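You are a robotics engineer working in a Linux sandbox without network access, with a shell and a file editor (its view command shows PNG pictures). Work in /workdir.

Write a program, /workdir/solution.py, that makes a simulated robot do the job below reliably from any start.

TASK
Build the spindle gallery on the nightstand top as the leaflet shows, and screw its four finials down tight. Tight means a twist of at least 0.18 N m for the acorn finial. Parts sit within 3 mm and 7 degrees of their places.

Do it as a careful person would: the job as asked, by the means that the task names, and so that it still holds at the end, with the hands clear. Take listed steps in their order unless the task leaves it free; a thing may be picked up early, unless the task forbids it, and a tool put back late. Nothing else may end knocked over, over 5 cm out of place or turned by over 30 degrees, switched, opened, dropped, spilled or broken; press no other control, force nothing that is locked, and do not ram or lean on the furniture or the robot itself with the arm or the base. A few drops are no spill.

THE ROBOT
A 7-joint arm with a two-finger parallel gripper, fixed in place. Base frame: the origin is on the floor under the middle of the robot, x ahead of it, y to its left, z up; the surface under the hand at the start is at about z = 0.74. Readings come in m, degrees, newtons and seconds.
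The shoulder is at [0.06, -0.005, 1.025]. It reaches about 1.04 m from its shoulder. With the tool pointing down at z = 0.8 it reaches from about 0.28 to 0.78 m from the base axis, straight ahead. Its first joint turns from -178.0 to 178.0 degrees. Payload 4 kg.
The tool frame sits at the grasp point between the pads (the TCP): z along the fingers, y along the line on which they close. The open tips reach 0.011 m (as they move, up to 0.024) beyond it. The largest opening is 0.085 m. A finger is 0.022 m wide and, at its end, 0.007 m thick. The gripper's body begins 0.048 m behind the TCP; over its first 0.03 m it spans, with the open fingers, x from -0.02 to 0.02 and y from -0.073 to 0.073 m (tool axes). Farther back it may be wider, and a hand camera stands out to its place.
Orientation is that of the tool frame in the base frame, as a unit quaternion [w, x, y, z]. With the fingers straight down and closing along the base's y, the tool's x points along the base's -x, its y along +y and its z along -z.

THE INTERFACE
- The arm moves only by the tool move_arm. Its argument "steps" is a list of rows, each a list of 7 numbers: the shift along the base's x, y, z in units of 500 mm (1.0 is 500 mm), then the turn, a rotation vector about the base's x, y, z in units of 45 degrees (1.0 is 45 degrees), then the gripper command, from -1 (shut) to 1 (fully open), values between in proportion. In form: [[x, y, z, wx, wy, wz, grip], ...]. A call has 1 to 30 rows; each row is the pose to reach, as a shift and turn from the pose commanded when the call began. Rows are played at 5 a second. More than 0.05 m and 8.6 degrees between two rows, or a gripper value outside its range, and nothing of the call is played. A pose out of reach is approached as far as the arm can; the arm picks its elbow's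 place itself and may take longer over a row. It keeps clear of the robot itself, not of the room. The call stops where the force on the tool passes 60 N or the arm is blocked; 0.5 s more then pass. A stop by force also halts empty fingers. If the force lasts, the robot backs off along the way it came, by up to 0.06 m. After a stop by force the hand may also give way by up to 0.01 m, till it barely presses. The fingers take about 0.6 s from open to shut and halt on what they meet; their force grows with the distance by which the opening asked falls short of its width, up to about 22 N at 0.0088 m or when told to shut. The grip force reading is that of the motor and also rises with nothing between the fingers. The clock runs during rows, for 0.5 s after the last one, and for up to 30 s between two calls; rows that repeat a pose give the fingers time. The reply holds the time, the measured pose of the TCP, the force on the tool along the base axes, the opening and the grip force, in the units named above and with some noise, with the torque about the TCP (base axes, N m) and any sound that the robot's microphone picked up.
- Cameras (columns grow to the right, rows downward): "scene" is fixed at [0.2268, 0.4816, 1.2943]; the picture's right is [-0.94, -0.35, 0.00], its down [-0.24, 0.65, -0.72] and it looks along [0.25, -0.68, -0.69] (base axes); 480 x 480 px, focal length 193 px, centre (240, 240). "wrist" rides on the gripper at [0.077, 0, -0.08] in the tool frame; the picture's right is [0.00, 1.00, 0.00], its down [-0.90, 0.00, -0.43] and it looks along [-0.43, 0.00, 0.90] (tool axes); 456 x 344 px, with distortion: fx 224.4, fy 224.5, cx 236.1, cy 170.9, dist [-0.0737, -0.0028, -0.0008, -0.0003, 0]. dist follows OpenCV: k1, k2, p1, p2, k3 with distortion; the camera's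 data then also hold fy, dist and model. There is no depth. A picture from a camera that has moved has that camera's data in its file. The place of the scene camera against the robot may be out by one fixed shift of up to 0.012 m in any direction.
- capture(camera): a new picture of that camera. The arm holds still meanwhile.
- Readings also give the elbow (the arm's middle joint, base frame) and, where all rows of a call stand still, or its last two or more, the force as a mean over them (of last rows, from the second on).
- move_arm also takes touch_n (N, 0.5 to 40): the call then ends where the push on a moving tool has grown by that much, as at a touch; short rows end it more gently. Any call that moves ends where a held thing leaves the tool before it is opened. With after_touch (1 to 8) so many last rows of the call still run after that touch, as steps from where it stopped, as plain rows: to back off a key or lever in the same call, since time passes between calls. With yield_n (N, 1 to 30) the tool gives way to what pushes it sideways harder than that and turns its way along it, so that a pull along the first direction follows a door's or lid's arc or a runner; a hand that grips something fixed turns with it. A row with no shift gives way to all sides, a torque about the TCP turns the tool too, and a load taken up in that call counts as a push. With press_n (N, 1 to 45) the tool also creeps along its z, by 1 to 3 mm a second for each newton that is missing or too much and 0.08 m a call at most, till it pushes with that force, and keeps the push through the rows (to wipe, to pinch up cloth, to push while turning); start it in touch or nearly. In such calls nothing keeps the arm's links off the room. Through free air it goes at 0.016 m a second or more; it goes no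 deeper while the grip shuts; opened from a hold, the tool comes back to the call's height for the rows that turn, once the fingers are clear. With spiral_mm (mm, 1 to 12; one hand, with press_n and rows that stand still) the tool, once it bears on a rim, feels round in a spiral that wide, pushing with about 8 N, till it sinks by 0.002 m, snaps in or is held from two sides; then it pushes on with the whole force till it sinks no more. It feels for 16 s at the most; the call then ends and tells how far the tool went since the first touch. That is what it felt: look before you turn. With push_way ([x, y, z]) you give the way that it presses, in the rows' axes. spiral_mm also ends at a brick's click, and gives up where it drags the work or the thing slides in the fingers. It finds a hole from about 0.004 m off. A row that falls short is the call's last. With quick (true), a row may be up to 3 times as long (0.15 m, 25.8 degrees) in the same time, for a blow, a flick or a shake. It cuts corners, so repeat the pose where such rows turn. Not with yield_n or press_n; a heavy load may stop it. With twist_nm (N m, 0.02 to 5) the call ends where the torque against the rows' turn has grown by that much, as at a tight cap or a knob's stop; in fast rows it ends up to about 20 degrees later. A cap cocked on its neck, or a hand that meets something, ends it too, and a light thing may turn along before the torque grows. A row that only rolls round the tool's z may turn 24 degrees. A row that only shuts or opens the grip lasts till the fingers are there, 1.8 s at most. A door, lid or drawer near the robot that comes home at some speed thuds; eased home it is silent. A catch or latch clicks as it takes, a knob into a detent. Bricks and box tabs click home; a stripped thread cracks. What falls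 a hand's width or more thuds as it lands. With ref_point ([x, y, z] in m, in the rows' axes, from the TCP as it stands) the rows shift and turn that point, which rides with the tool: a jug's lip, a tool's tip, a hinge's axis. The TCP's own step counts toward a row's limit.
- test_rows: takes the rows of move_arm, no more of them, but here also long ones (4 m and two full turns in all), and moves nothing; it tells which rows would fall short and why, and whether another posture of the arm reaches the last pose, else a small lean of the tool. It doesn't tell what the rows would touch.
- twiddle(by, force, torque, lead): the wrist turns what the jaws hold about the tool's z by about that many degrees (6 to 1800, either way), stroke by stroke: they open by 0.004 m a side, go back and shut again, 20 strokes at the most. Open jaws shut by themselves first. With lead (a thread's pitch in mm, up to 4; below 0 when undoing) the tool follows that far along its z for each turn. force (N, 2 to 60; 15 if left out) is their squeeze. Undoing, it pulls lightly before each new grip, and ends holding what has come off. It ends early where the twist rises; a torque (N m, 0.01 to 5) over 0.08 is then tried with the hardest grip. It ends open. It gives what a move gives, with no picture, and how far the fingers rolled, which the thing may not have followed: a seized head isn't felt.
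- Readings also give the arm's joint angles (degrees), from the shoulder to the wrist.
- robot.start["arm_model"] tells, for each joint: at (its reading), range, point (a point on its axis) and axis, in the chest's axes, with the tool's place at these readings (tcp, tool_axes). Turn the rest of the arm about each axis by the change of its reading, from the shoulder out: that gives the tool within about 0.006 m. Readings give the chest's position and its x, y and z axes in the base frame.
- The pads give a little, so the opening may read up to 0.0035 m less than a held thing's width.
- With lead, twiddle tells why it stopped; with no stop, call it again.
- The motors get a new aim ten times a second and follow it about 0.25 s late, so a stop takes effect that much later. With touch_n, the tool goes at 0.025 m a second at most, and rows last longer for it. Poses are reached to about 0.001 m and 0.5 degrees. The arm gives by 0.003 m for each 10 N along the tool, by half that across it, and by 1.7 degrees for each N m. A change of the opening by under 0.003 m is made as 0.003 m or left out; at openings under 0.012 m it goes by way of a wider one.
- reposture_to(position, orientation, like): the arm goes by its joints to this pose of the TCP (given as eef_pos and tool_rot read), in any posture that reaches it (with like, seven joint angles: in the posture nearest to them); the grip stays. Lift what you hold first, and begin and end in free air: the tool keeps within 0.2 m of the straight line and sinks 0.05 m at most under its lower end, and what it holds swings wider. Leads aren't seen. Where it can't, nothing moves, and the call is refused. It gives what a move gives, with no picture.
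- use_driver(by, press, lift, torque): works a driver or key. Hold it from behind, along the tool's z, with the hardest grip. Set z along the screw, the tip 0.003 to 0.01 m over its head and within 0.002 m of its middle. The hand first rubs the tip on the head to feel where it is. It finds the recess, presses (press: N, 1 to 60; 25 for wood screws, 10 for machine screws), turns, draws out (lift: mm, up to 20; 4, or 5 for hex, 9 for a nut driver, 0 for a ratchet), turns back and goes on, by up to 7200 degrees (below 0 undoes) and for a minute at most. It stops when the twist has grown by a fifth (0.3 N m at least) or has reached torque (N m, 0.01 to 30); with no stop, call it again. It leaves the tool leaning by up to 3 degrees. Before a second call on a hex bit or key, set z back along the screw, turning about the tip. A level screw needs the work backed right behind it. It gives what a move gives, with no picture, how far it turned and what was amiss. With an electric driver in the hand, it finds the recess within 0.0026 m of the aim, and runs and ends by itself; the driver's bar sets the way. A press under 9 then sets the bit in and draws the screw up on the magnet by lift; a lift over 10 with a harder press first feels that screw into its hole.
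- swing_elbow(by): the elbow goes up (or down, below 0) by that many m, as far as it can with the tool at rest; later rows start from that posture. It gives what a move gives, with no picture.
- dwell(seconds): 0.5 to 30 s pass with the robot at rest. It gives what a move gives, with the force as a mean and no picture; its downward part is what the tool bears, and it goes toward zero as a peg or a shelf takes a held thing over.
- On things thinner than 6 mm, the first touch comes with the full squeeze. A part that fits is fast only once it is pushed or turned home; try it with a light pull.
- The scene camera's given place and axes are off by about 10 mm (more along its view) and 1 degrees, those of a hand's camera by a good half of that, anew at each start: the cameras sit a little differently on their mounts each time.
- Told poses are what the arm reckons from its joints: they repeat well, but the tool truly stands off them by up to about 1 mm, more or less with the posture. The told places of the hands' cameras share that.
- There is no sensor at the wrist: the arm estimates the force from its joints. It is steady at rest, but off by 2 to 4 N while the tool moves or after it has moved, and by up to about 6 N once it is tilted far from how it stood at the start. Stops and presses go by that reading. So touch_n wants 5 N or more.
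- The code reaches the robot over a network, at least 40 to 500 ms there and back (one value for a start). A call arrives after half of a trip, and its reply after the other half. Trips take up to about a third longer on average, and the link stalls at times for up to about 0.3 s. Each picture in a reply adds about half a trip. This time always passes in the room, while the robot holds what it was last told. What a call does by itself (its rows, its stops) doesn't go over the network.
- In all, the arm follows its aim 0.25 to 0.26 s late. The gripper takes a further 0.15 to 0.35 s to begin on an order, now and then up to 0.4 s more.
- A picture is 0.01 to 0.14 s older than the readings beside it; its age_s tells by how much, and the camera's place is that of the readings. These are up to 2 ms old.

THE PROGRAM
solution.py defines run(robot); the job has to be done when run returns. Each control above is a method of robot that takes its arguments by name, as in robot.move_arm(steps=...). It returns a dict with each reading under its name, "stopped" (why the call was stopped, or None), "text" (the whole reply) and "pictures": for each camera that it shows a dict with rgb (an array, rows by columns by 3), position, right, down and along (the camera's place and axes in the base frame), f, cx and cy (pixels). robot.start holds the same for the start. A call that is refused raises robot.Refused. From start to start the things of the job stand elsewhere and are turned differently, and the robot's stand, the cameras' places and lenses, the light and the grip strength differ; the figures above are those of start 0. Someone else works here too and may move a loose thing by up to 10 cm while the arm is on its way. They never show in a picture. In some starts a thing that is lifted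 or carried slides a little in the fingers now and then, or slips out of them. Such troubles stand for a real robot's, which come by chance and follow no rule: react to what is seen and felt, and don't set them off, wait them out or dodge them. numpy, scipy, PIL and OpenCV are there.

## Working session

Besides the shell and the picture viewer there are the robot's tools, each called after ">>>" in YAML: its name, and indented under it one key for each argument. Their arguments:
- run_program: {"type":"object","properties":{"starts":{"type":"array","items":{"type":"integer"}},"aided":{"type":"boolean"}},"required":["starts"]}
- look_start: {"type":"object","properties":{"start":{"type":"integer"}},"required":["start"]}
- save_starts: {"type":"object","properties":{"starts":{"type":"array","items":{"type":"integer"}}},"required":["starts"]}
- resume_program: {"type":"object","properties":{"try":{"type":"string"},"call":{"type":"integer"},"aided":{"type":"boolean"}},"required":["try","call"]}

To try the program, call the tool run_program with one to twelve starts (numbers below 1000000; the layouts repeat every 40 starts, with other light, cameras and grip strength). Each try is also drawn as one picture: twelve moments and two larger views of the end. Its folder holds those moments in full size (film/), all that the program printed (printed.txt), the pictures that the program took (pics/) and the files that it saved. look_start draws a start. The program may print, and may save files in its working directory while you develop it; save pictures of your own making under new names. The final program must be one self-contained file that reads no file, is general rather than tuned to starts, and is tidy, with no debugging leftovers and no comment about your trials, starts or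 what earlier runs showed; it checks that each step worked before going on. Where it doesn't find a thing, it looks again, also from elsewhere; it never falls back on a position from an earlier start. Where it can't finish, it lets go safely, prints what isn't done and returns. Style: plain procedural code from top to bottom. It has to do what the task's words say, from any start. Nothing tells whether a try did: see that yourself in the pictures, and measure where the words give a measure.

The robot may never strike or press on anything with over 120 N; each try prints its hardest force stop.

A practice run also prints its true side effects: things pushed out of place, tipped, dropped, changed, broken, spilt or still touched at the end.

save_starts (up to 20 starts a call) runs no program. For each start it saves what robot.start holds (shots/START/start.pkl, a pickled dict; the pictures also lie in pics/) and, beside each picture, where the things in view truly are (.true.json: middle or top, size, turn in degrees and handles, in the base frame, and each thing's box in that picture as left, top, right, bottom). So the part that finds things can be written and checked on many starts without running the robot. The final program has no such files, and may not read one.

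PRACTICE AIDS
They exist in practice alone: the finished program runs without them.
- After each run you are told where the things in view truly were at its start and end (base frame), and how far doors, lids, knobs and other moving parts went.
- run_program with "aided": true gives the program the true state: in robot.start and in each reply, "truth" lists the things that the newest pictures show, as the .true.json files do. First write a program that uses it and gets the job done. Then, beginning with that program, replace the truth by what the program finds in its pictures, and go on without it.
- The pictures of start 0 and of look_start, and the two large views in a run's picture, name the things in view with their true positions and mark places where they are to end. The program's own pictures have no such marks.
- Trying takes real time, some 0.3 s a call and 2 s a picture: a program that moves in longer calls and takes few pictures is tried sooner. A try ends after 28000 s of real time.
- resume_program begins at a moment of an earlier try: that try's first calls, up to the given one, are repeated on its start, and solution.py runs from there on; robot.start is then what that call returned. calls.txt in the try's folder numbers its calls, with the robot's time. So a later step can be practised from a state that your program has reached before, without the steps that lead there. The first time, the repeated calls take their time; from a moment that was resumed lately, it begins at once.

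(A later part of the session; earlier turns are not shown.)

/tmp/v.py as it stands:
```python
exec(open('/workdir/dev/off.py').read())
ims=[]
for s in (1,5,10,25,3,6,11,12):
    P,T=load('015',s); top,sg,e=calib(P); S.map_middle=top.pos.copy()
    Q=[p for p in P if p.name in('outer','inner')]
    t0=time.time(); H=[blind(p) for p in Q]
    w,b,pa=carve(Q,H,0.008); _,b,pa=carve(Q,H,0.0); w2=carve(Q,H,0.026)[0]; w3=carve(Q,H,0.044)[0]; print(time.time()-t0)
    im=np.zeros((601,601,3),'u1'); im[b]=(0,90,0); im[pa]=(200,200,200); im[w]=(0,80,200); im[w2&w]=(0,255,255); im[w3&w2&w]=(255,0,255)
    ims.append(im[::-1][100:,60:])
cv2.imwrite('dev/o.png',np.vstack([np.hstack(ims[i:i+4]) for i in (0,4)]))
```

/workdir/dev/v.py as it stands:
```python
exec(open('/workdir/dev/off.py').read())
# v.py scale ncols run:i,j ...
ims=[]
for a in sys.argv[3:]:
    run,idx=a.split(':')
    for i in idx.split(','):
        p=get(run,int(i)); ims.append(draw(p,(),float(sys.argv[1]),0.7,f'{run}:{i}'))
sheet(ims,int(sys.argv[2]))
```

>>> run_program:
  starts: [95,97,104,114,115,116,117,118,119,120,121,122]
  aided: true

```text
start 95: the program ran to its end; ended at 3781 s after 1343 calls; force stops 0; side effects: none; picture: runs/050_start95/film.png
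truly, at the start (base frame, m): nightstand top middle [0.539, 0.276, 0.787], turned -75.0 degrees; corner post middle [0.477, -0.165, 0.765], turned -72.0 degrees; corner post middle [0.359, -0.191, 0.765], turned -170.0 degrees; corner post middle [0.424, 0.05, 0.765], turned -37.0 degrees; corner post middle [0.722, -0.004, 0.765], turned -79.0 degrees; turned spindle middle [0.395, 0.57, 0.783], turned -90.0 degrees; turned spindle middle [0.395, 0.525, 0.783], turned -90.0 degrees; turned spindle middle [0.395, 0.48, 0.783], turned -90.0 degrees; turned spindle middle [0.44, 0.57, 0.783], turned -90.0 degrees; turned spindle middle [0.44, 0.525, 0.783], turned -90.0 degrees; turned spindle middle [0.44, 0.48, 0.783], turned -90.0 degrees; turned spindle middle [0.485, 0.57, 0.783], turned -90.0 degrees; turned spindle middle [0.485, 0.525, 0.783], turned -90.0 degrees; turned spindle middle [0.485, 0.48, 0.783], turned -90.0 degrees; long rail middle [0.348, 0.071, 0.748], turned 77.0 degrees; short rail middle [0.584, 0.034, 0.748], turned 0.0 degrees
truly, at the end (base frame, m): nightstand top middle [0.54, 0.274, 0.787], turned -75.0 degrees; corner post middle [0.644, 0.163, 0.783], turned -83.0 degrees; corner post middle [0.505, 0.125, 0.783], turned 123.0 degrees; corner post middle [0.575, 0.424, 0.783], turned 34.0 degrees; corner post middle [0.453, 0.373, 0.783], turned 73.0 degrees; turned spindle middle [0.529, 0.411, 0.783], turned -91.0 degrees; turned spindle middle [0.61, 0.293, 0.783], turned -85.0 degrees; turned spindle middle [0.586, 0.38, 0.783], turned 3.0 degrees; turned spindle middle [0.633, 0.206, 0.783], turned -75.0 degrees; turned spindle middle [0.598, 0.337, 0.783], turned -85.0 degrees; turned spindle middle [0.482, 0.399,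 0.783], turned -94.0 degrees; turned spindle middle [0.621, 0.25, 0.783], turned -85.0 degrees; long rail middle [0.61, 0.293, 0.816], turned 105.0 degrees; short rail middle [0.575, 0.144, 0.816], turned 15.0 degrees; short rail middle [0.506, 0.405, 0.816], turned 15.0 degrees; acorn finial middle [0.644, 0.162, 0.839], turned 18.0 degrees
Trouble: a post slipped out of the fingers.
Trouble: a post slipped out of the fingers.
Trouble: a post slipped out of the fingers.
Trouble: a post slipped out of the fingers.
Trouble: a spindle slipped out of the fingers.
Trouble: a spindle is not in its place.
Trouble: a spindle slipped out of the fingers.
Trouble: a long rail slipped out of the fingers.
Trouble: a finial slipped out of the fingers.
Trouble: a finial slipped out of the fingers.
20 built; 14 troubles; [c1343 p248] END 3781.1 cpu 116.4

start 97: the program ran to its end; ended at 4690 s after 1833 calls; force stops 0; side effects: none; picture: runs/050_start97/film.png
truly, at the start (base frame, m): nightstand top middle [0.301, 0.527, 0.787], turned 144.0 degrees; corner post middle [0.556, 0.172, 0.765], turned -100.0 degrees; corner post middle [0.515, 0.118, 0.765], turned -73.0 degrees; corner post middle [0.563, 0.418, 0.765], turned -121.0 degrees; corner post middle [0.617, 0.174, 0.765], turned -27.0 degrees; turned spindle middle [-0.018, 0.647, 0.783], turned -45.0 degrees; turned spindle middle [0.014, 0.615, 0.783], turned -45.0 degrees; turned spindle middle [0.046, 0.583, 0.783], turned -45.0 degrees; turned spindle middle [0.014, 0.679, 0.783], turned -45.0 degrees; turned spindle middle [0.046, 0.647, 0.783], turned -45.0 degrees; turned spindle middle [0.078, 0.615, 0.783], turned -45.0 degrees; turned spindle middle [0.046, 0.711, 0.783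], turned -45.0 degrees; turned spindle middle [0.078, 0.679, 0.783], turned -45.0 degrees; turned spindle middle [0.109, 0.647, 0.783], turned -45.0 degrees; long rail middle [0.252, 0.329, 0.748], turned -47.0 degrees; short rail middle [0.417, 0.34, 0.748], turned 36.0 degrees
truly, at the end (base frame, m): nightstand top middle [0.302, 0.527, 0.787], turned 144.0 degrees; corner post middle [0.235, 0.664, 0.783], turned -46.0 degrees; corner post middle [0.37, 0.389, 0.783], turned -173.0 degrees; corner post middle [0.454, 0.506, 0.783], turned -157.0 degrees; corner post middle [0.151, 0.547, 0.783], turned 151.0 degrees; turned spindle middle [0.398, 0.428, 0.783], turned -85.0 degrees; turned spindle middle [0.207, 0.626, 0.783], turned 110.0 degrees; turned spindle middle [0.426, 0.467, 0.783], turned -85.0 degrees; long rail middle [0.26, 0.469, 0.816], turned -36.0 degrees; short rail middle [0.412, 0.447, 0.816], turned -126.0 degrees; short rail middle [0.193, 0.606, 0.816], turned -126.0 degrees; acorn finial middle [0.235, 0.664, 0.84], turned 24.0 degrees; acorn finial middle [0.454, 0.506, 0.84], turned 49.0 degrees; acorn finial middle [0.151, 0.548, 0.839], turned 25.0 degrees; acorn finial middle [0.369, 0.389, 0.839], turned 50.0 degrees
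Trouble: a post slipped out of the fingers.
Trouble: a post slipped out of the fingers.
Trouble: a spindle slipped out of the fingers.
Trouble: a spindle slipped out of the fingers.
Trouble: a spindle slipped out of the fingers.
Trouble: a spindle slipped out of the fingers.
Trouble: a spindle is not in its place.
Trouble: a long rail slipped out of the fingers.
Trouble: a long rail slipped out of the fingers.
Trouble: a short rail slipped out of the fingers.
Trouble: a short rail slipped out of the fingers.
Trouble: a finial slipped out of the fingers.
20 built; 17 troubles; [c1833 p320] END 4689.9 cpu 148.5

start 104: the program ran to its end; ended at 3826 s after 1635 calls; force stops 0; side effects: none; picture: runs/050_start104/film.png
truly, at the start (base frame, m): nightstand top middle [0.406, 0.481, 0.787], turned -67.0 degrees; corner post middle [0.784, 0.273, 0.765], turned -101.0 degrees; corner post middle [0.522, 0.291, 0.765], turned 83.0 degrees; corner post middle [0.714, 0.463, 0.765], turned 46.0 degrees; corner post middle [0.372, 0.25, 0.765], turned 164.0 degrees; turned spindle middle [0.088, 0.612, 0.783], turned -45.0 degrees; turned spindle middle [0.12, 0.58, 0.783], turned -45.0 degrees; turned spindle middle [0.152, 0.548, 0.783], turned -45.0 degrees; turned spindle middle [0.12, 0.644, 0.783], turned -45.0 degrees; turned spindle middle [0.152, 0.612, 0.783], turned -45.0 degrees; turned spindle middle [0.184, 0.58, 0.783], turned -45.0 degrees; turned spindle middle [0.152, 0.675, 0.783], turned -45.0 degrees; turned spindle middle [0.215, 0.612, 0.783], turned -45.0 degrees; long rail middle [0.094, 0.539, 0.748], turned 133.0 degrees; short rail middle [0.563, 0.2, 0.748], turned 41.0 degrees; short rail middle [0.769, 0.178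, 0.748], turned 134.0 degrees
truly, at the end (base frame, m): nightstand top middle [0.404, 0.452, 0.787], turned -67.0 degrees; corner post middle [0.392, 0.299, 0.783], turned 172.0 degrees; corner post middle [0.524, 0.357, 0.783], turned 22.0 degrees; corner post middle [0.285, 0.548, 0.783], turned 159.0 degrees; turned spindle middle [0.471, 0.481, 0.783], turned -66.0 degrees; turned spindle middle [0.453, 0.522, 0.783], turned -67.0 degrees; turned spindle middle [0.488, 0.44, 0.783], turned -67.0 degrees; turned spindle middle [0.436, 0.319, 0.783], turned 90.0 degrees; turned spindle middle [0.48, 0.338, 0.783], turned -26.0 degrees; turned spindle middle [0.329, 0.567, 0.783], turned -67.0 degrees; turned spindle middle [0.506, 0.398, 0.783], turned -58.0 degrees; long rail middle [0.47, 0.481, 0.816], turned -67.0 degrees; short rail middle [0.351, 0.577, 0.816], turned 23.0 degrees; short rail middle [0.458, 0.329, 0.816], turned 24.0 degrees; acorn finial middle [0.285, 0.548, 0.839], turned 50.0 degrees; acorn finial middle [0.417, 0.605, 0.839], turned 156.0 degrees
Trouble: a post slipped out of the fingers.
Trouble: a post slipped out of the fingers.
Trouble: a spindle slipped out of the fingers.
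Trouble: a spindle slipped out of the fingers.
Trouble: a long rail slipped out of the fingers.
Trouble: something is in the way at a long rail.
Trouble: something is in the way at a long rail.
Trouble: a finial slipped out of the fingers.
Trouble: a finial is not in its place.
Trouble: no grip suits a finial.
Trouble: no grip suits a finial.
Trouble: no grip suits a finial.
Trouble: no grip suits a finial.
Trouble: no grip suits a finial.
Trouble: no grip suits a finial.
Trouble: no grip suits a finial.
Trouble: no grip suits a finial.
Trouble: no grip suits a finial.
Trouble: no grip suits a finial.
Stopped: a finial could not be put in its place.
Not done: the finial at (0.135, -0.072) on the top.
19 built; 24 troubles; [c1635 p391] END 3826.0 cpu 213.3

start 114: the program ran to its end; ended at 1949 s after 1017 calls; force stops 0; side effects: none; picture: runs/050_start114/film.png
truly, at the start (base frame, m): nightstand top middle [0.351, 0.56, 0.787], turned -30.0 degrees; corner post middle [0.573, 0.4, 0.765], turned 12.0 degrees; corner post middle [0.517, 0.269, 0.765], turned 86.0 degrees; corner post middle [0.579, 0.203, 0.765], turned 178.0 degrees; corner post middle [0.369, 0.226, 0.765], turned -179.0 degrees; turned spindle middle [0.018, 0.682, 0.783], turned -45.0 degrees; turned spindle middle [0.049, 0.651, 0.783], turned -45.0 degrees; turned spindle middle [0.081, 0.619, 0.783], turned -45.0 degrees; turned spindle middle [0.049, 0.714, 0.783], turned -45.0 degrees; turned spindle middle [0.081, 0.682, 0.783], turned -45.0 degrees; turned spindle middle [0.113, 0.651, 0.783], turned -45.0 degrees; turned spindle middle [0.081, 0.746, 0.783], turned -45.0 degrees; turned spindle middle [0.113, 0.714, 0.783], turned -45.0 degrees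; turned spindle middle [0.145, 0.682, 0.783], turned -45.0 degrees; long rail middle [-0.023, 0.639, 0.748], turned 133.0 degrees; short rail middle [0.469, 0.369, 0.748], turned 47.0 degrees
truly, at the end (base frame, m): nightstand top middle [0.351, 0.56, 0.787], turned -30.0 degrees; corner post middle [0.198, 0.566, 0.783], turned 161.0 degrees; corner post middle [0.504, 0.555, 0.783], turned 70.0 degrees; corner post middle [0.507, 0.361, 0.781], turned -148.0 degrees; corner post middle [0.271, 0.691, 0.783], turned -114.0 degrees; turned spindle middle [0.018, 0.682, 0.783], turned -45.0 degrees; turned spindle middle [0.049, 0.651, 0.783], turned -45.0 degrees; turned spindle middle [0.081, 0.619, 0.783], turned -45.0 degrees; turned spindle middle [0.049, 0.714, 0.783], turned -45.0 degrees; turned spindle middle [0.081, 0.682, 0.783], turned -45.0 degrees; turned spindle middle [0.113, 0.651, 0.783], turned -45.0 degrees; turned spindle middle [0.081, 0.746, 0.783], turned -45.0 degrees; turned spindle middle [0.113, 0.714, 0.783], turned -45.0 degrees; turned spindle middle [0.145, 0.682, 0.783], turned -45.0 degrees; long rail middle [-0.023, 0.639, 0.748], turned 133.0 degrees; short rail middle [0.469, 0.369, 0.748], turned 47.0 degrees
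Trouble: a post slipped out of the fingers.
Trouble: a post is not where it seemed to be.
Trouble: no post is to be found.
Trouble: no post is to be found.
Trouble: no post is to be found.
Trouble: no post is to be found.
Trouble: no post is to be found.
Trouble: no post is to be found.
Trouble: no post is to be found.
Trouble: no post is to be found.
Trouble: no post is to be found.
Stopped: a post could not be put in its place.
Not done: the post at (0.135, -0.072) on the top.
Not done: the spindle at (-0.09, 0.072) on the top.
Not done: the spindle at (-0.045, 0.072) on the top.
Not done: the spindle at (0.0, 0.072) on the top.
Not done: the spindle at (0.045, 0.072) on the top.
Not done: the spindle at (0.09, 0.072) on the top.
Not done: the spindle at (-0.135, 0.024) on the top.
Not done: the spindle at (-0.135, -0.024) on the top.
Not done: the spindle at (0.135, 0.024) on the top.
Not done: the spindle at (0.135, -0.024) on the top.
Not done: the long rail at (0.0, 0.072) on the top.
Not done: the short rail at (-0.135, 0.0) on the top.
Not done: the short rail at (0.135, 0.0) on the top.
Not done: the finial at (-0.135, 0.072) on the top.
Not done: the finial at (0.135, 0.072) on the top.
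Not done: the finial at (-0.135, -0.072) on the top.
Not done: the finial at (0.135, -0.072) on the top.
3 built; 12 troubles; [c1017 p449] END 1949.0 cpu 209.3

start 115: the program ran to its end; ended at 2571 s after 1329 calls; force stops 0; side effects: gal spindle2 on the floor; picture: runs/050_start115/film.png
truly, at the start (base frame, m): nightstand top middle [0.62, 0.164, 0.787], turned -76.0 degrees; corner post middle [0.445, -0.225, 0.765], turned -139.0 degrees; corner post middle [0.64, -0.207, 0.765], turned 75.0 degrees; corner post middle [0.649, -0.299, 0.765], turned 143.0 degrees; corner post middle [0.517, -0.328, 0.765], turned -106.0 degrees; turned spindle middle [0.495, 0.47, 0.783], turned -90.0 degrees; turned spindle middle [0.495, 0.425, 0.783], turned -90.0 degrees; turned spindle middle [0.495, 0.38, 0.783], turned -90.0 degrees; turned spindle middle [0.54, 0.47, 0.783], turned -90.0 degrees; turned spindle middle [0.54, 0.425, 0.783], turned -90.0 degrees; turned spindle middle [0.54, 0.38, 0.783], turned -90.0 degrees; turned spindle middle [0.585, 0.47, 0.783], turned -90.0 degrees; turned spindle middle [0.585, 0.425, 0.783], turned -90.0 degrees; turned spindle middle [0.585, 0.38, 0.783], turned -90.0 degrees; long rail middle [0.452, 0.141, 0.748], turned -94.0 degrees; short rail middle [0.567, -0.066, 0.748], turned -3.0 degrees
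truly, at the end (base frame, m): nightstand top middle [0.62, 0.164, 0.787], turned -77.0 degrees; corner post middle [0.659, 0.312, 0.783], turned -54.0 degrees; corner post middle [0.722, 0.049, 0.783], turned 60.0 degrees; corner post middle [0.518, 0.278, 0.783], turned -43.0 degrees; corner post middle [0.581, 0.015, 0.783], turned 164.0 degrees; turned spindle middle [0.69, 0.18, 0.783], turned -86.0 degrees; turned spindle middle [0.669, 0.268, 0.783], turned -67.0 degrees; turned spindle middle [0.612, 0.301, 0.783], turned -97.0 degrees; turned spindle middle [0.7, 0.137, 0.783], turned -157.0 degrees; turned spindle middle [0.679, 0.224, 0.783], turned -77.0 degrees; turned spindle middle [0.675, 0.038, 0.783], turned -127.0 degrees; turned spindle middle [0.565, 0.29, 0.783], turned -98.0 degrees; turned spindle middle [0.711, 0.093, 0.783], turned -168.0 degrees; long rail middle [0.452, 0.141, 0.748], turned -94.0 degrees; short rail middle [0.567, -0.066, 0.748], turned -3.0 degrees; short rail middle [0.563, -0.113, 0.748], turned -2.0 degrees
Trouble: a post slipped out of the fingers.
Trouble: a post is not in its place.
Trouble: a spindle slipped out of the fingers.
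Trouble: no spindle is to be found.
Trouble: no spindle is to be found.
Trouble: no spindle is to be found.
Trouble: no spindle is to be found.
Trouble: no spindle is to be found.
Trouble: no spindle is to be found.
Trouble: no spindle is to be found.
Trouble: no spindle is to be found.
Trouble: no spindle is to be found.
Trouble: no spindle is to be found.
Stopped: a spindle could not be put in its place.
Not done: the spindle at (0.135, -0.024) on the top.
Not done: the long rail at (0.0, 0.072) on the top.
Not done: the short rail at (-0.135, 0.0) on the top.
Not done: the short rail at (0.135, 0.0) on the top.
Not done: the finial at (-0.135, 0.072) on the top.
Not done: the finial at (0.135, 0.072) on the top.
Not done: the finial at (-0.135, -0.072) on the top.
Not done: the finial at (0.135, -0.072) on the top.
12 built; 13 troubles; [c1329 p493] END 2571.1 cpu 198.2

start 116: the program ran to its end; ended at 4477 s after 2297 calls; force stops 0; side effects: none; picture: runs/050_start116/film.png
truly, at the start (base frame, m): nightstand top middle [0.565, 0.233, 0.787], turned -89.0 degrees; corner post middle [0.416, -0.027, 0.765], turned -66.0 degrees; corner post middle [0.558, -0.105, 0.765], turned -44.0 degrees; corner post middle [0.51, -0.084, 0.765], turned 26.0 degrees; corner post middle [0.483, -0.298, 0.765], turned 48.0 degrees; turned spindle middle [0.445, 0.475, 0.783], turned -90.0 degrees; turned spindle middle [0.445, 0.43, 0.783], turned -90.0 degrees; turned spindle middle [0.49, 0.52, 0.783], turned -90.0 degrees; turned spindle middle [0.49, 0.475, 0.783], turned -90.0 degrees; turned spindle middle [0.49, 0.43, 0.783], turned -90.0 degrees; turned spindle middle [0.535, 0.52, 0.783], turned -90.0 degrees; turned spindle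 middle [0.535, 0.475, 0.783], turned -90.0 degrees; turned spindle middle [0.535, 0.43, 0.783], turned -90.0 degrees; long rail middle [0.41, 0.2, 0.748], turned -93.0 degrees; short rail middle [0.558, -0.001, 0.748], turned 9.0 degrees; short rail middle [0.78, -0.097, 0.748], turned -167.0 degrees
truly, at the end (base frame, m): nightstand top middle [0.566, 0.233, 0.787], turned -89.0 degrees; corner post middle [0.64, 0.099, 0.783], turned -82.0 degrees; corner post middle [0.492, 0.367, 0.783], turned -121.0 degrees; corner post middle [0.495, 0.097, 0.783], turned -63.0 degrees; turned spindle middle [0.638, 0.189, 0.783], turned -98.0 degrees; turned spindle middle [0.638, 0.234, 0.783], turned -100.0 degrees; turned spindle middle [0.637, 0.324, 0.783], turned -88.0 degrees; turned spindle middle [0.591, 0.098, 0.783], turned -93.0 degrees; turned spindle middle [0.637, 0.279, 0.783], turned -90.0 degrees; turned spindle middle [0.639, 0.144, 0.783], turned -92.0 degrees; turned spindle middle [0.543, 0.097, 0.783], turned 23.0 degrees; long rail middle [0.638, 0.234, 0.816], turned 91.0 degrees; short rail middle [0.573, 0.148, 0.806], turned 21.0 degrees; short rail middle [0.564, 0.368, 0.816], turned 1.0 degrees; acorn finial middle [0.413, -0.127, 0.755], turned -66.0 degrees; acorn finial middle [0.467, -0.179, 0.755], turned -85.0 degrees
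Trouble: a post slipped out of the fingers.
Trouble: a post is not in its place.
Trouble: a post slipped out of the fingers.
Trouble: a post slipped out of the fingers.
Trouble: a spindle slipped out of the fingers.
Trouble: a spindle is not in its place.
Trouble: the grip missed a spindle.
Trouble: a spindle slipped out of the fingers.
Trouble: a spindle is not in its place.
Trouble: a spindle slipped out of the fingers.
Trouble: a long rail slipped out of the fingers.
Trouble: a long rail is not in its place.
Trouble: a short rail slipped out of the fingers.
Trouble: a short rail is not where it seemed to be.
Trouble: no short rail is to be found.
Trouble: no short rail is to be found.
Trouble: no short rail is to be found.
Trouble: no short rail is to be found.
Trouble: no short rail is to be found.
Trouble: no short rail is to be found.
Trouble: no short rail is to be found.
Trouble: no short rail is to be found.
Trouble: no short rail is to be found.
Stopped: a short rail could not be put in its place.
Not done: the short rail at (0.135, 0.0) on the top.
Not done: the finial at (-0.135, 0.072) on the top.
Not done: the finial at (0.135, 0.072) on the top.
Not done: the finial at (-0.135, -0.072) on the top.
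Not done: the finial at (0.135, -0.072) on the top.
15 built; 26 troubles; [c2297 p675] END 4476.8 cpu 259.8

start 117: the program ran to its end; ended at 1492 s after 771 calls; force stops 0; side effects: none; picture: runs/050_start117/film.png
truly, at the start (base frame, m): nightstand top middle [0.282, 0.508, 0.787], turned -37.0 degrees; corner post middle [0.623, 0.294, 0.765], turned -131.0 degrees; corner post middle [0.542, 0.107, 0.765], turned 88.0 degrees; corner post middle [0.447, 0.125, 0.765], turned -108.0 degrees; corner post middle [0.441, 0.313, 0.765], turned -151.0 degrees; turned spindle middle [-0.018, 0.647, 0.783], turned -45.0 degrees; turned spindle middle [0.014, 0.615, 0.783], turned -45.0 degrees; turned spindle middle [0.046, 0.583, 0.783], turned -45.0 degrees; turned spindle middle [0.014, 0.679, 0.783], turned -45.0 degrees; turned spindle middle [0.046, 0.647, 0.783], turned -45.0 degrees; turned spindle middle [0.078, 0.615, 0.783], turned -45.0 degrees; turned spindle middle [0.046, 0.711, 0.783], turned -45.0 degrees; turned spindle middle [0.078, 0.679, 0.783], turned -45.0 degrees; turned spindle middle [0.109, 0.647, 0.783], turned -45.0 degrees; long rail middle [0.172, 0.382, 0.748], turned -48.0 degrees; short rail middle [0.715, 0.348, 0.748], turned -77.0 degrees
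truly, at the end (base frame, m): nightstand top middle [0.282, 0.508, 0.787], turned -37.0 degrees; corner post middle [0.131, 0.532, 0.783], turned 26.0 degrees; corner post middle [0.217, 0.647, 0.783], turned 166.0 degrees; corner post middle [0.346, 0.369, 0.783], turned 146.0 degrees; corner post middle [0.433, 0.484, 0.783], turned 169.0 degrees; turned spindle middle [0.397, 0.511, 0.783], turned -36.0 degrees; turned spindle middle [0.289, 0.592, 0.783], turned -46.0 degrees; turned spindle middle [0.299, 0.679, 0.746], turned 55.0 degrees; turned spindle middle [0.159, 0.57, 0.783], turned -56.0 degrees; turned spindle middle [0.325, 0.565, 0.783], turned -46.0 degrees; turned spindle middle [0.253, 0.619, 0.783], turned -27.0 degrees; turned spindle middle [0.404, 0.446, 0.783], turned -87.0 degrees; turned spindle middle [0.188, 0.609, 0.783], turned -48.0 degrees; turned spindle middle [0.361, 0.538, 0.783], turned -50.0 degrees; long rail middle [0.172, 0.382, 0.748], turned -48.0 degrees; short rail middle [0.715, 0.348, 0.748], turned -77.0 degrees
Trouble: a post slipped out of the fingers.
Trouble: a spindle slipped out of the fingers.
Trouble: a spindle is not in its place.
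Trouble: a spindle slipped out of the fingers.
Trouble: no grip suits a spindle.
Trouble: no grip suits a spindle.
Trouble: no grip suits a spindle.
Trouble: no grip suits a spindle.
Trouble: no grip suits a spindle.
Trouble: no grip suits a spindle.
Trouble: no grip suits a spindle.
Trouble: no grip suits a spindle.
Trouble: no grip suits a spindle.
Trouble: no grip suits a spindle.
Stopped: a spindle could not be put in its place.
Not done: the spindle at (0.135, -0.024) on the top.
Not done: the long rail at (0.0, 0.072) on the top.
Not done: the short rail at (-0.135, 0.0) on the top.
Not done: the short rail at (0.135, 0.0) on the top.
Not done: the finial at (-0.135, 0.072) on the top.
Not done: the finial at (0.135, 0.072) on the top.
Not done: the finial at (-0.135, -0.072) on the top.
Not done: the finial at (0.135, -0.072) on the top.
12 built; 15 troubles; [c771 p223] END 1491.8 cpu 199.1

start 118: the program ran to its end; ended at 5985 s after 2461 calls; force stops 0; side effects: none; picture: runs/050_start118/film.png
truly, at the start (base frame, m): nightstand top middle [0.479, 0.226, 0.787], turned -92.0 degrees; corner post middle [0.692, -0.201, 0.765], turned 63.0 degrees; corner post middle [0.533, -0.11, 0.765], turned 153.0 degrees; corner post middle [0.281, -0.03, 0.765], turned 127.0 degrees; corner post middle [0.45, -0.112, 0.765], turned 83.0 degrees; turned spindle middle [0.345, 0.52, 0.783], turned -90.0 degrees; turned spindle middle [0.345, 0.475, 0.783], turned -90.0 degrees; turned spindle middle [0.345, 0.43, 0.783], turned -90.0 degrees; turned spindle middle [0.39, 0.52, 0.783], turned -90.0 degrees; turned spindle middle [0.39, 0.475, 0.783], turned -90.0 degrees; turned spindle middle [0.39, 0.43, 0.783], turned -90.0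 degrees; turned spindle middle [0.435, 0.52, 0.783], turned -90.0 degrees; turned spindle middle [0.435, 0.475, 0.783], turned -90.0 degrees; turned spindle middle [0.435, 0.43, 0.783], turned -90.0 degrees; long rail middle [0.33, 0.24, 0.748], turned -85.0 degrees; short rail middle [0.4, 0.003, 0.748], turned -26.0 degrees
truly, at the end (base frame, m): nightstand top middle [0.477, 0.228, 0.787], turned -93.0 degrees; corner post middle [0.411, 0.366, 0.783], turned -158.0 degrees; corner post middle [0.543, 0.09, 0.783], turned 111.0 degrees; corner post middle [0.4, 0.097, 0.783], turned -30.0 degrees; corner post middle [0.555, 0.361, 0.783], turned 134.0 degrees; turned spindle middle [0.507, 0.362, 0.783], turned -102.0 degrees; turned spindle middle [0.549, 0.225, 0.783], turned -99.0 degrees; turned spindle middle [0.447, 0.095, 0.783], turned -122.0 degrees; turned spindle middle [0.459, 0.365, 0.783], turned -37.0 degrees; long rail middle [0.549, 0.225, 0.816], turned 87.0 degrees; short rail middle [0.483, 0.364, 0.816], turned -2.0 degrees; short rail middle [0.471, 0.094, 0.816], turned -2.0 degrees; acorn finial middle [0.411, 0.366, 0.839], turned -33.0 degrees; acorn finial middle [0.555, 0.36, 0.839], turned -164.0 degrees; acorn finial middle [0.543, 0.09, 0.84], turned 132.0 degrees; acorn finial middle [0.399, 0.097, 0.839], turned 103.0 degrees
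Trouble: a post slipped out of the fingers.
Trouble: a spindle slipped out of the fingers.
Trouble: a spindle slipped out of the fingers.
Trouble: a long rail slipped out of the fingers.
Trouble: a long rail is not in its place.
Trouble: a long rail does not go down to its seat.
Trouble: a long rail does not go down to its seat.
Trouble: a long rail slipped out of the fingers.
Trouble: the grip missed a long rail.
Trouble: a short rail slipped out of the fingers.
Trouble: a short rail slipped out of the fingers.
Trouble: a finial slipped out of the fingers.
Trouble: the grip missed a finial.
20 built; 15 troubles; [c2461 p346] END 5985.3 cpu 241.3

start 119: the program ran to its end; ended at 3258 s after 1272 calls; force stops 0; side effects: none; picture: runs/050_start119/film.png
truly, at the start (base frame, m): nightstand top middle [0.295, 0.533, 0.787], turned -52.0 degrees; corner post middle [0.673, 0.468, 0.765], turned 157.0 degrees; corner post middle [0.667, 0.39, 0.765], turned 106.0 degrees; corner post middle [0.534, 0.035, 0.765], turned 79.0 degrees; corner post middle [0.259, 0.285, 0.765], turned -106.0 degrees; turned spindle middle [-0.018, 0.647, 0.783], turned -45.0 degrees; turned spindle middle [0.014, 0.615, 0.783], turned -45.0 degrees; turned spindle middle [0.046, 0.583, 0.783], turned -45.0 degrees; turned spindle middle [0.014, 0.679, 0.783], turned -45.0 degrees; turned spindle middle [0.046, 0.647, 0.783], turned -45.0 degrees; turned spindle middle [0.078, 0.615, 0.783], turned -45.0 degrees; turned spindle middle [0.046, 0.711, 0.783], turned -45.0 degrees; turned spindle middle [0.078, 0.679, 0.783], turned -45.0 degrees; turned spindle middle [0.11, 0.647, 0.783], turned -45.0 degrees; long rail middle [0.204, 0.416, 0.748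], turned 139.0 degrees; short rail middle [0.412, 0.345, 0.748], turned 52.0 degrees
truly, at the end (base frame, m): nightstand top middle [0.297, 0.518, 0.787], turned -51.0 degrees; corner post middle [0.156, 0.579, 0.783], turned -83.0 degrees; corner post middle [0.268, 0.669, 0.783], turned -81.0 degrees; turned spindle middle [0.409, 0.493, 0.783], turned -51.0 degrees; turned spindle middle [0.325, 0.598, 0.783], turned -70.0 degrees; turned spindle middle [0.194, 0.609, 0.783], turned -61.0 degrees; turned spindle middle [0.353, 0.563, 0.783], turned -60.0 degrees; turned spindle middle [0.297, 0.634, 0.783], turned -48.0 degrees; turned spindle middle [0.231, 0.639, 0.783], turned -51.0 degrees; turned spindle middle [0.381, 0.528, 0.783], turned -61.0 degrees; long rail middle [0.353, 0.563, 0.816], turned 129.0 degrees; short rail middle [0.212, 0.624, 0.816], turned 38.0 degrees; short rail middle [0.381, 0.413, 0.816], turned 39.0 degrees; acorn finial middle [0.268, 0.668, 0.839], turned 101.0 degrees; acorn finial middle [0.437, 0.458, 0.84], turned -72.0 degrees; acorn finial middle [0.325, 0.368, 0.839], turned -127.0 degrees
Trouble: a post slipped out of the fingers.
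Trouble: a post slipped out of the fingers.
Trouble: a spindle slipped out of the fingers.
Trouble: a long rail slipped out of the fingers.
Trouble: a short rail slipped out of the fingers.
Trouble: a finial slipped out of the fingers.
20 built; 10 troubles; [c1272 p199] END 3257.9 cpu 80.1

start 120: the program ran to its end; ended at 1944 s after 1024 calls; force stops 0; side effects: none; picture: runs/050_start120/film.png
truly, at the start (base frame, m): nightstand top middle [0.492, 0.109, 0.787], turned -94.0 degrees; corner post middle [0.529, -0.34, 0.765], turned 30.0 degrees; corner post middle [0.313, -0.436, 0.765], turned -121.0 degrees; corner post middle [0.277, -0.248, 0.765], turned 37.0 degrees; corner post middle [0.319, -0.071, 0.765], turned 179.0 degrees; turned spindle middle [0.345, 0.42, 0.783], turned -90.0 degrees; turned spindle middle [0.345, 0.375, 0.783], turned -90.0 degrees; turned spindle middle [0.345, 0.33, 0.783], turned -90.0 degrees; turned spindle middle [0.39, 0.42, 0.783], turned -90.0 degrees; turned spindle middle [0.39, 0.375, 0.783], turned -90.0 degrees; turned spindle middle [0.39, 0.33, 0.783], turned -90.0 degrees; turned spindle middle [0.435, 0.42, 0.783], turned -90.0 degrees; turned spindle middle [0.435, 0.375, 0.783], turned -90.0 degrees; turned spindle middle [0.435, 0.33, 0.783], turned -90.0 degrees; long rail middle [0.33, 0.109, 0.748], turned -77.0 degrees; short rail middle [0.433, -0.094, 0.748], turned -2.0 degrees
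truly, at the end (base frame, m): nightstand top middle [0.492, 0.11, 0.787], turned -94.0 degrees; corner post middle [0.43, 0.25, 0.783], turned -166.0 degrees; corner post middle [0.475, -0.253, 0.781], turned -84.0 degrees; corner post middle [0.554, -0.03, 0.783], turned 31.0 degrees; corner post middle [0.574, 0.239, 0.783], turned -141.0 degrees; turned spindle middle [0.345, 0.42, 0.783], turned -90.0 degrees; turned spindle middle [0.345, 0.375, 0.783], turned -90.0 degrees; turned spindle middle [0.345, 0.33, 0.783], turned -90.0 degrees; turned spindle middle [0.39, 0.42, 0.783], turned -90.0 degrees; turned spindle middle [0.39, 0.375, 0.783], turned -90.0 degrees; turned spindle middle [0.39, 0.33, 0.783], turned -90.0 degrees; turned spindle middle [0.435, 0.42, 0.783], turned -90.0 degrees; turned spindle middle [0.435, 0.375, 0.783], turned -90.0 degrees; turned spindle middle [0.435, 0.33, 0.783], turned -90.0 degrees; long rail middle [0.33, 0.109, 0.748], turned -77.0 degrees; short rail middle [0.433, -0.094, 0.748], turned -2.0 degrees
Trouble: a post slipped out of the fingers.
Trouble: no post is to be found.
Trouble: no post is to be found.
Trouble: no post is to be found.
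Trouble: no post is to be found.
Trouble: no post is to be found.
Trouble: no post is to be found.
Trouble: no post is to be found.
Trouble: no post is to be found.
Trouble: no post is to be found.
Trouble: no post is to be found.
Stopped: a post could not be put in its place.
Not done: the post at (0.135, -0.072) on the top.
Not done: the spindle at (-0.09, 0.072) on the top.
Not done: the spindle at (-0.045, 0.072) on the top.
Not done: the spindle at (0.0, 0.072) on the top.
Not done: the spindle at (0.045, 0.072) on the top.
Not done: the spindle at (0.09, 0.072) on the top.
Not done: the spindle at (-0.135, 0.024) on the top.
Not done: the spindle at (-0.135, -0.024) on the top.
Not done: the spindle at (0.135, 0.024) on the top.
Not done: the spindle at (0.135, -0.024) on the top.
Not done: the long rail at (0.0, 0.072) on the top.
Not done: the short rail at (-0.135, 0.0) on the top.
Not done: the short rail at (0.135, 0.0) on the top.
Not done: the finial at (-0.135, 0.072) on the top.
Not done: the finial at (0.135, 0.072) on the top.
Not done: the finial at (-0.135, -0.072) on the top.
Not done: the finial at (0.135, -0.072) on the top.
3 built; 12 troubles; [c1024 p448] END 1944.4 cpu 213.6

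start 121: the program ran to its end; ended at 4223 s after 1738 calls; force stops 0; side effects: none; picture: runs/050_start121/film.png
truly, at the start (base frame, m): nightstand top middle [0.302, 0.55, 0.787], turned -40.0 degrees; corner post middle [0.456, 0.225, 0.765], turned -20.0 degrees; corner post middle [0.35, 0.26, 0.765], turned 54.0 degrees; corner post middle [0.486, 0.289, 0.765], turned 31.0 degrees; corner post middle [0.592, 0.185, 0.765], turned -163.0 degrees; turned spindle middle [0.017, 0.682, 0.783], turned -45.0 degrees; turned spindle middle [0.049, 0.651, 0.783], turned -45.0 degrees; turned spindle middle [0.081, 0.619, 0.783], turned -45.0 degrees; turned spindle middle [0.049, 0.714, 0.783], turned -45.0 degrees; turned spindle middle [0.081, 0.682, 0.783], turned -45.0 degrees; turned spindle middle [0.113, 0.651, 0.783], turned -45.0 degrees; turned spindle middle [0.081, 0.746, 0.783], turned -45.0 degrees; turned spindle middle [0.113, 0.714, 0.783], turned -45.0 degrees; turned spindle middle [0.145, 0.682, 0.783], turned -45.0 degrees; long rail middle [0.233, 0.407, 0.748], turned -41.0 degrees; short rail middle [0.561, 0.413, 0.748], turned -155.0 degrees
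truly, at the end (base frame, m): nightstand top middle [0.305, 0.539, 0.787], turned -39.0 degrees; corner post middle [0.247, 0.681, 0.783], turned 91.0 degrees; corner post middle [0.156, 0.569, 0.783], turned -115.0 degrees; turned spindle middle [0.386, 0.567, 0.783], turned -48.0 degrees; turned spindle middle [0.281, 0.652, 0.783], turned 54.0 degrees; turned spindle middle [0.216, 0.643, 0.783], turned -58.0 degrees; turned spindle middle [0.351, 0.595, 0.783], turned -43.0 degrees; turned spindle middle [0.316, 0.623, 0.783], turned -39.0 degrees; turned spindle middle [0.186, 0.606, 0.783], turned -49.0 degrees; turned spindle middle [0.42, 0.538, 0.783], turned -30.0 degrees; long rail middle [0.351, 0.595, 0.816], turned -39.0 degrees; short rail middle [0.201, 0.625, 0.816], turned 51.0 degrees; short rail middle [0.41, 0.454, 0.816], turned 51.0 degrees; acorn finial middle [0.455, 0.509, 0.84], turned 84.0 degrees; acorn finial middle [0.247, 0.68, 0.839], turned 175.0 degrees; acorn finial middle [0.364, 0.398, 0.839], turned 175.0 degrees
Trouble: a post slipped out of the fingers.
Trouble: a post is not in its place.
Trouble: a post slipped out of the fingers.
Trouble: a spindle slipped out of the fingers.
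Trouble: a spindle is not in its place.
Trouble: a spindle slipped out of the fingers.
Trouble: a spindle slipped out of the fingers.
Trouble: a spindle slipped out of the fingers.
Trouble: a spindle is not in its place.
Trouble: a long rail slipped out of the fingers.
Trouble: a long rail is not in its place.
Trouble: a short rail slipped out of the fingers.
Trouble: a short rail slipped out of the fingers.
Trouble: the grip missed a finial.
Trouble: a finial slipped out of the fingers.
20 built; 19 troubles; [c1738 p322] END 4223.3 cpu 139.2

start 122: the program ran to its end; ended at 3921 s after 1507 calls; force stops 0; side effects: none; picture: runs/050_start122/film.png
truly, at the start (base frame, m): nightstand top middle [0.554, 0.22, 0.787], turned -93.0 degrees; corner post middle [0.536, -0.158, 0.765], turned -36.0 degrees; corner post middle [0.615, -0.175, 0.765], turned 22.0 degrees; corner post middle [0.683, 0.113, 0.765], turned -140.0 degrees; corner post middle [0.473, -0.082, 0.765], turned 88.0 degrees; turned spindle middle [0.445, 0.52, 0.783], turned -90.0 degrees; turned spindle middle [0.445, 0.475, 0.783], turned -90.0 degrees; turned spindle middle [0.445, 0.43, 0.783], turned -90.0 degrees; turned spindle middle [0.49, 0.52, 0.783], turned -90.0 degrees; turned spindle middle [0.49, 0.475, 0.783], turned -90.0 degrees; turned spindle middle [0.49, 0.43, 0.783], turned -90.0 degrees; turned spindle middle [0.535, 0.52, 0.783], turned -90.0 degrees; turned spindle middle [0.535, 0.475, 0.783], turned -90.0 degrees; turned spindle middle [0.535, 0.43, 0.783], turned -90.0 degrees; long rail middle [0.403, 0.192, 0.748], turned -96.0 degrees; short rail middle [0.487, -0.255, 0.748], turned 94.0 degrees
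truly, at the end (base frame, m): nightstand top middle [0.553, 0.221, 0.787], turned -93.0 degrees; corner post middle [0.487, 0.359, 0.783], turned 22.0 degrees; corner post middle [0.632, 0.352, 0.783], turned 135.0 degrees; turned spindle middle [0.621, 0.127, 0.783], turned -92.0 degrees; turned spindle middle [0.625, 0.217, 0.783], turned -102.0 degrees; turned spindle middle [0.629, 0.307, 0.783], turned -86.0 degrees; turned spindle middle [0.627, 0.262, 0.783], turned -102.0 degrees; turned spindle middle [0.536, 0.357, 0.783], turned -102.0 degrees; turned spindle middle [0.584, 0.354, 0.783], turned -102.0 degrees; turned spindle middle [0.623, 0.172, 0.783], turned -94.0 degrees; long rail middle [0.625, 0.217, 0.816], turned -93.0 degrees; short rail middle [0.546, 0.086, 0.816], turned -3.0 degrees; short rail middle [0.56, 0.356, 0.816], turned -3.0 degrees; acorn finial middle [0.618, 0.082, 0.839], turned -92.0 degrees; acorn finial middle [0.474, 0.089, 0.839], turned -39.0 degrees; acorn finial middle [0.632, 0.352, 0.839], turned 161.0 degrees
Trouble: a post slipped out of the fingers.
Trouble: a post slipped out of the fingers.
Trouble: a spindle slipped out of the fingers.
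Trouble: the grip missed a spindle.
Trouble: a spindle slipped out of the fingers.
Trouble: a long rail slipped out of the fingers.
Trouble: a short rail slipped out of the fingers.
Trouble: a finial slipped out of the fingers.
20 built; 14 troubles; [c1507 p271] END 3920.6 cpu 159.7
```

```bash
cd /workdir; for s in 104 114 115 116 117 120; do echo == $s; grep -n "INJECT\|LOST\|truth\|inspect\|TROUBLE" runs/050_start$s/log.txt | grep -v "in put_in" | awk '!seen[substr($0, index($0,"]")+1)]++' | tail -9 | cut -c1-150; done
```

```text
== 104
442:[c1498 p327] inspect finial [387.45 566.27 771.02] 8.03 0.544 lying 3
452:[c1525 p340] inspect finial [387.45 565.87 771.02] 8.85 0.507 lying 3
453:[c1531 p343] inspect finial [386.65 566.67 771.02] 11.7 0.54 lying 3
467:[c1561 p356] inspect finial [387.45 565.77 771.02] 23.2 0.497 lying 3
468:[c1567 p359] inspect finial [387.45 565.77 771.02] 13.6 0.534 lying 3
478:[c1594 p372] inspect finial [386.65 565.07 770.02] 38.7 0.498  3
479:[c1601 p375] inspect finial [388.65 565.87 771.02] 33 0.49 lying 3
487:[c1628 p388] inspect finial [387.85 565.47 771.02] 15.7 0.506 lying 3
488:[c1634 p391] inspect finial [387.05 566.27 771.02] 11.8 0.569 lying 3
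== 114
38:[c108 p26] INJECT post 2
39:[c108 p26] LOST post [474.34 404.07 925.01] 0 214.4
41:[c108 p26] TROUBLE a post slipped out of the fingers 
44:[c128 p36] truth post [507. 361. 781.] -148.0 4
62:[c224 p71] inspect post [303.51 875.66 765.02] 130.5 0  0
63:[c224 p71] TROUBLE a post is not where it seemed to be 
74:[c312 p113] TROUBLE no post is to be found 
== 115
39:[c102 p32] truth post [704.  -3. 750.] -155.0 90
41:[c110 p35] inspect post [703.83  -4.86 750.82] 114.3 0.761 lying 3
64:[c191 p44] inspect post [ 469.23 -286.46  750.82] -65.7 0.802 lying 3
65:[c191 p44] truth post [ 470. -285.  750.] -156.0 90
81:[c245 p49] INJECT spindle 4
82:[c245 p49] LOST spindle [495.37 378.76 879.6 ] 0 509.8
83:[c245 p49] TROUBLE a spindle slipped out of the fingers 
89:[c277 p59] truth spindle [ 55. 264.   7.] 66 90
145:[c536 p115] TROUBLE no spindle is to be found 
== 116
325:[c1167 p234] inspect long rail [440.44 232.39 748.04] 83.5 0.839  3
375:[c1344 p245] INJECT short rail 14
376:[c1344 p245] LOST short rail [595.55 194.02 924.59] 0 2729.1
378:[c1344 p245] TROUBLE a short rail slipped out of the fingers 
381:[c1364 p255] truth short rail [574. 146. 807.] 20 98
418:[c1522 p297] inspect short rail [575.24 148.09 766.04] 17.6 0.252  3
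419:[c1522 p297] truth short rail [573. 148. 806.] 21 98
420:[c1522 p297] TROUBLE a short rail is not where it seemed to be 
434:[c1608 p339] TROUBLE no short rail is to be found 
== 117
169:[c574 p125] inspect spindle [298.88 679.78 746.53] 144.7 0.721 lying 2
177:[c598 p137] inspect spindle [298.88 679.78 746.53] 144.7 0.712 lying 2
179:[c602 p139] inspect spindle [298.88 679.78 746.53] 144.7 0.726 lying 2
187:[c626 p151] inspect spindle [298.88 679.78 746.53] 144.7 0.717 lying 2
189:[c630 p153] inspect spindle [298.88 679.78 746.53] 144.7 0.713 lying 2
199:[c658 p167] inspect spindle [298.88 679.78 746.53] 144.7 0.714 lying 2
229:[c742 p209] inspect spindle [298.88 679.78 746.53] 144.7 0.715 lying 2
237:[c766 p221] inspect spindle [298.88 679.78 746.53] 144.7 0.707 lying 2
239:[c770 p223] inspect spindle [298.88 679.78 746.53] 144.7 0.729 lying 2
== 120
38:[c107 p25] INJECT post 2
39:[c107 p25] LOST post [ 508.51 -173.1   924.86] 0 212.4
41:[c107 p25] TROUBLE a post slipped out of the fingers 
44:[c127 p35] truth post [ 475. -253.  781.] -84 0
61:[c223 p70] TROUBLE no post is to be found 
```

```bash
cd /workdir && cat dev/off.py | head -70; grep -n "truth finial" runs/050_start104/log.txt | tail -4; python3 dev/v.py 1 4 050_start104:386,387,388 050_start114:70 050_start116:295,296,297 050_start117:222,223 050_start120:32,33,34
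```

```text
import pickle,glob,sys,time
for f in sorted(glob.glob('/workdir/src/[1-4]*.py')): exec(compile(open(f).read(),f,'exec'))
np.set_printoptions(precision=2,suppress=True,linewidth=220)
def load(run,s):
    L=pickle.load(open(f'/workdir/runs/{run}_start{s}/log.pkl','rb'))
    P=[]
    for l in L:
        if 'dist' in l[1]:
            p=picture(l[1],l[2]['opening']); p.name=l[0]; p.truth=l[3]; P.append(p)
    T={(t['name'],tuple(t['centre'])):t for l in L for t in l[3] or []}
    S.top=S.rack=S.leaflet=S.held=None; S.loose,S.built=[],[]; S.upper,S.fore,S.hand,S.reach=0.4208,0.3145,0.3095,0.7273; S.mount=np.zeros(6); S.bench=0.74; S.shoulder=np.array([0.06,0,1.025])
    return P,list(T.values())
def calib(P):
    top=next(t for t in (spot_top(p) for p in P if p.name=='outer') if t is not None)
    sg=[]
    for p in P:
        if p.name=='cal':
            seen=sight_holes(p,top)
            if seen: sg.append((p,seen)); e=adjust_mount(sg,top)
    learn_bench_tint([p for p,_ in sg],top)
    return top,sg,e
def log(*a): pass
_C={}
def pics_of(run):
    if run not in _C: _C[run]=pickle.load(open(glob.glob(f'/workdir/runs/{run}/pics.pkl')[0],'rb'))
    return _C[run]
def get(run,i,state=None):
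    import copy
    L=pics_of(run); e=L[i]; raw=dict(e['raw']); raw['rgb']=cv2.imdecode(raw['png'],1)
    S.clutter=np.zeros((601,601),"u1"); S.margin=0.0005; S.dropped=[]; vars(S).update(copy.deepcopy(L[i if state is None else state]["state"])); S.built=[q if hasattr(q,'xy') else STEPS[n] for n,q in enumerate(S.built)]; p=picture(raw,e['opening']); p.truth=e['truth']; return p
def draw(p,things=(),sc=2,gam=0.8,label=''):
    im=cv2.resize((255*(p.rgb[...,::-1]/255)**gam).astype('u1'),None,fx=sc,fy=sc,interpolation=cv2.INTER_CUBIC)
    for t in things:
        for u in project(p,outline(p,cloud(t))[0]): cv2.circle(im,tuple(int(round(v)) for v in np.clip((u+0.5)*sc-0.5,-9,9999)),1,(255,0,255),-1)
    cv2.putText(im,label,(3,14),0,0.5,(0,0,255),1)
    return im
def sheet(ims,nc,out='/workdir/dev/o.png'):
    H=max(i.shape[0] for i in ims);W=max(i.shape[1] for i in ims)
    ims=[cv2.copyMakeBorder(i,0,H-i.shape[0],0,W-i.shape[1],0) for i in ims]
    while len(ims)%nc: ims.append(ims[0]*0)
    cv2.imwrite(out,np.vstack([np.hstack(ims[i:i+nc]) for i in range(0,len(ims),nc)]))
475:[c1587 p369] truth finial [386. 565. 773.] 85 0
484:[c1621 p385] truth finial [386. 565. 773.] 85 0
489:[c1634 p391] truth finial [417. 605. 839.] 156.0 0
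490:[c1634 p391] truth finial [386. 565. 773.] 85 0
```

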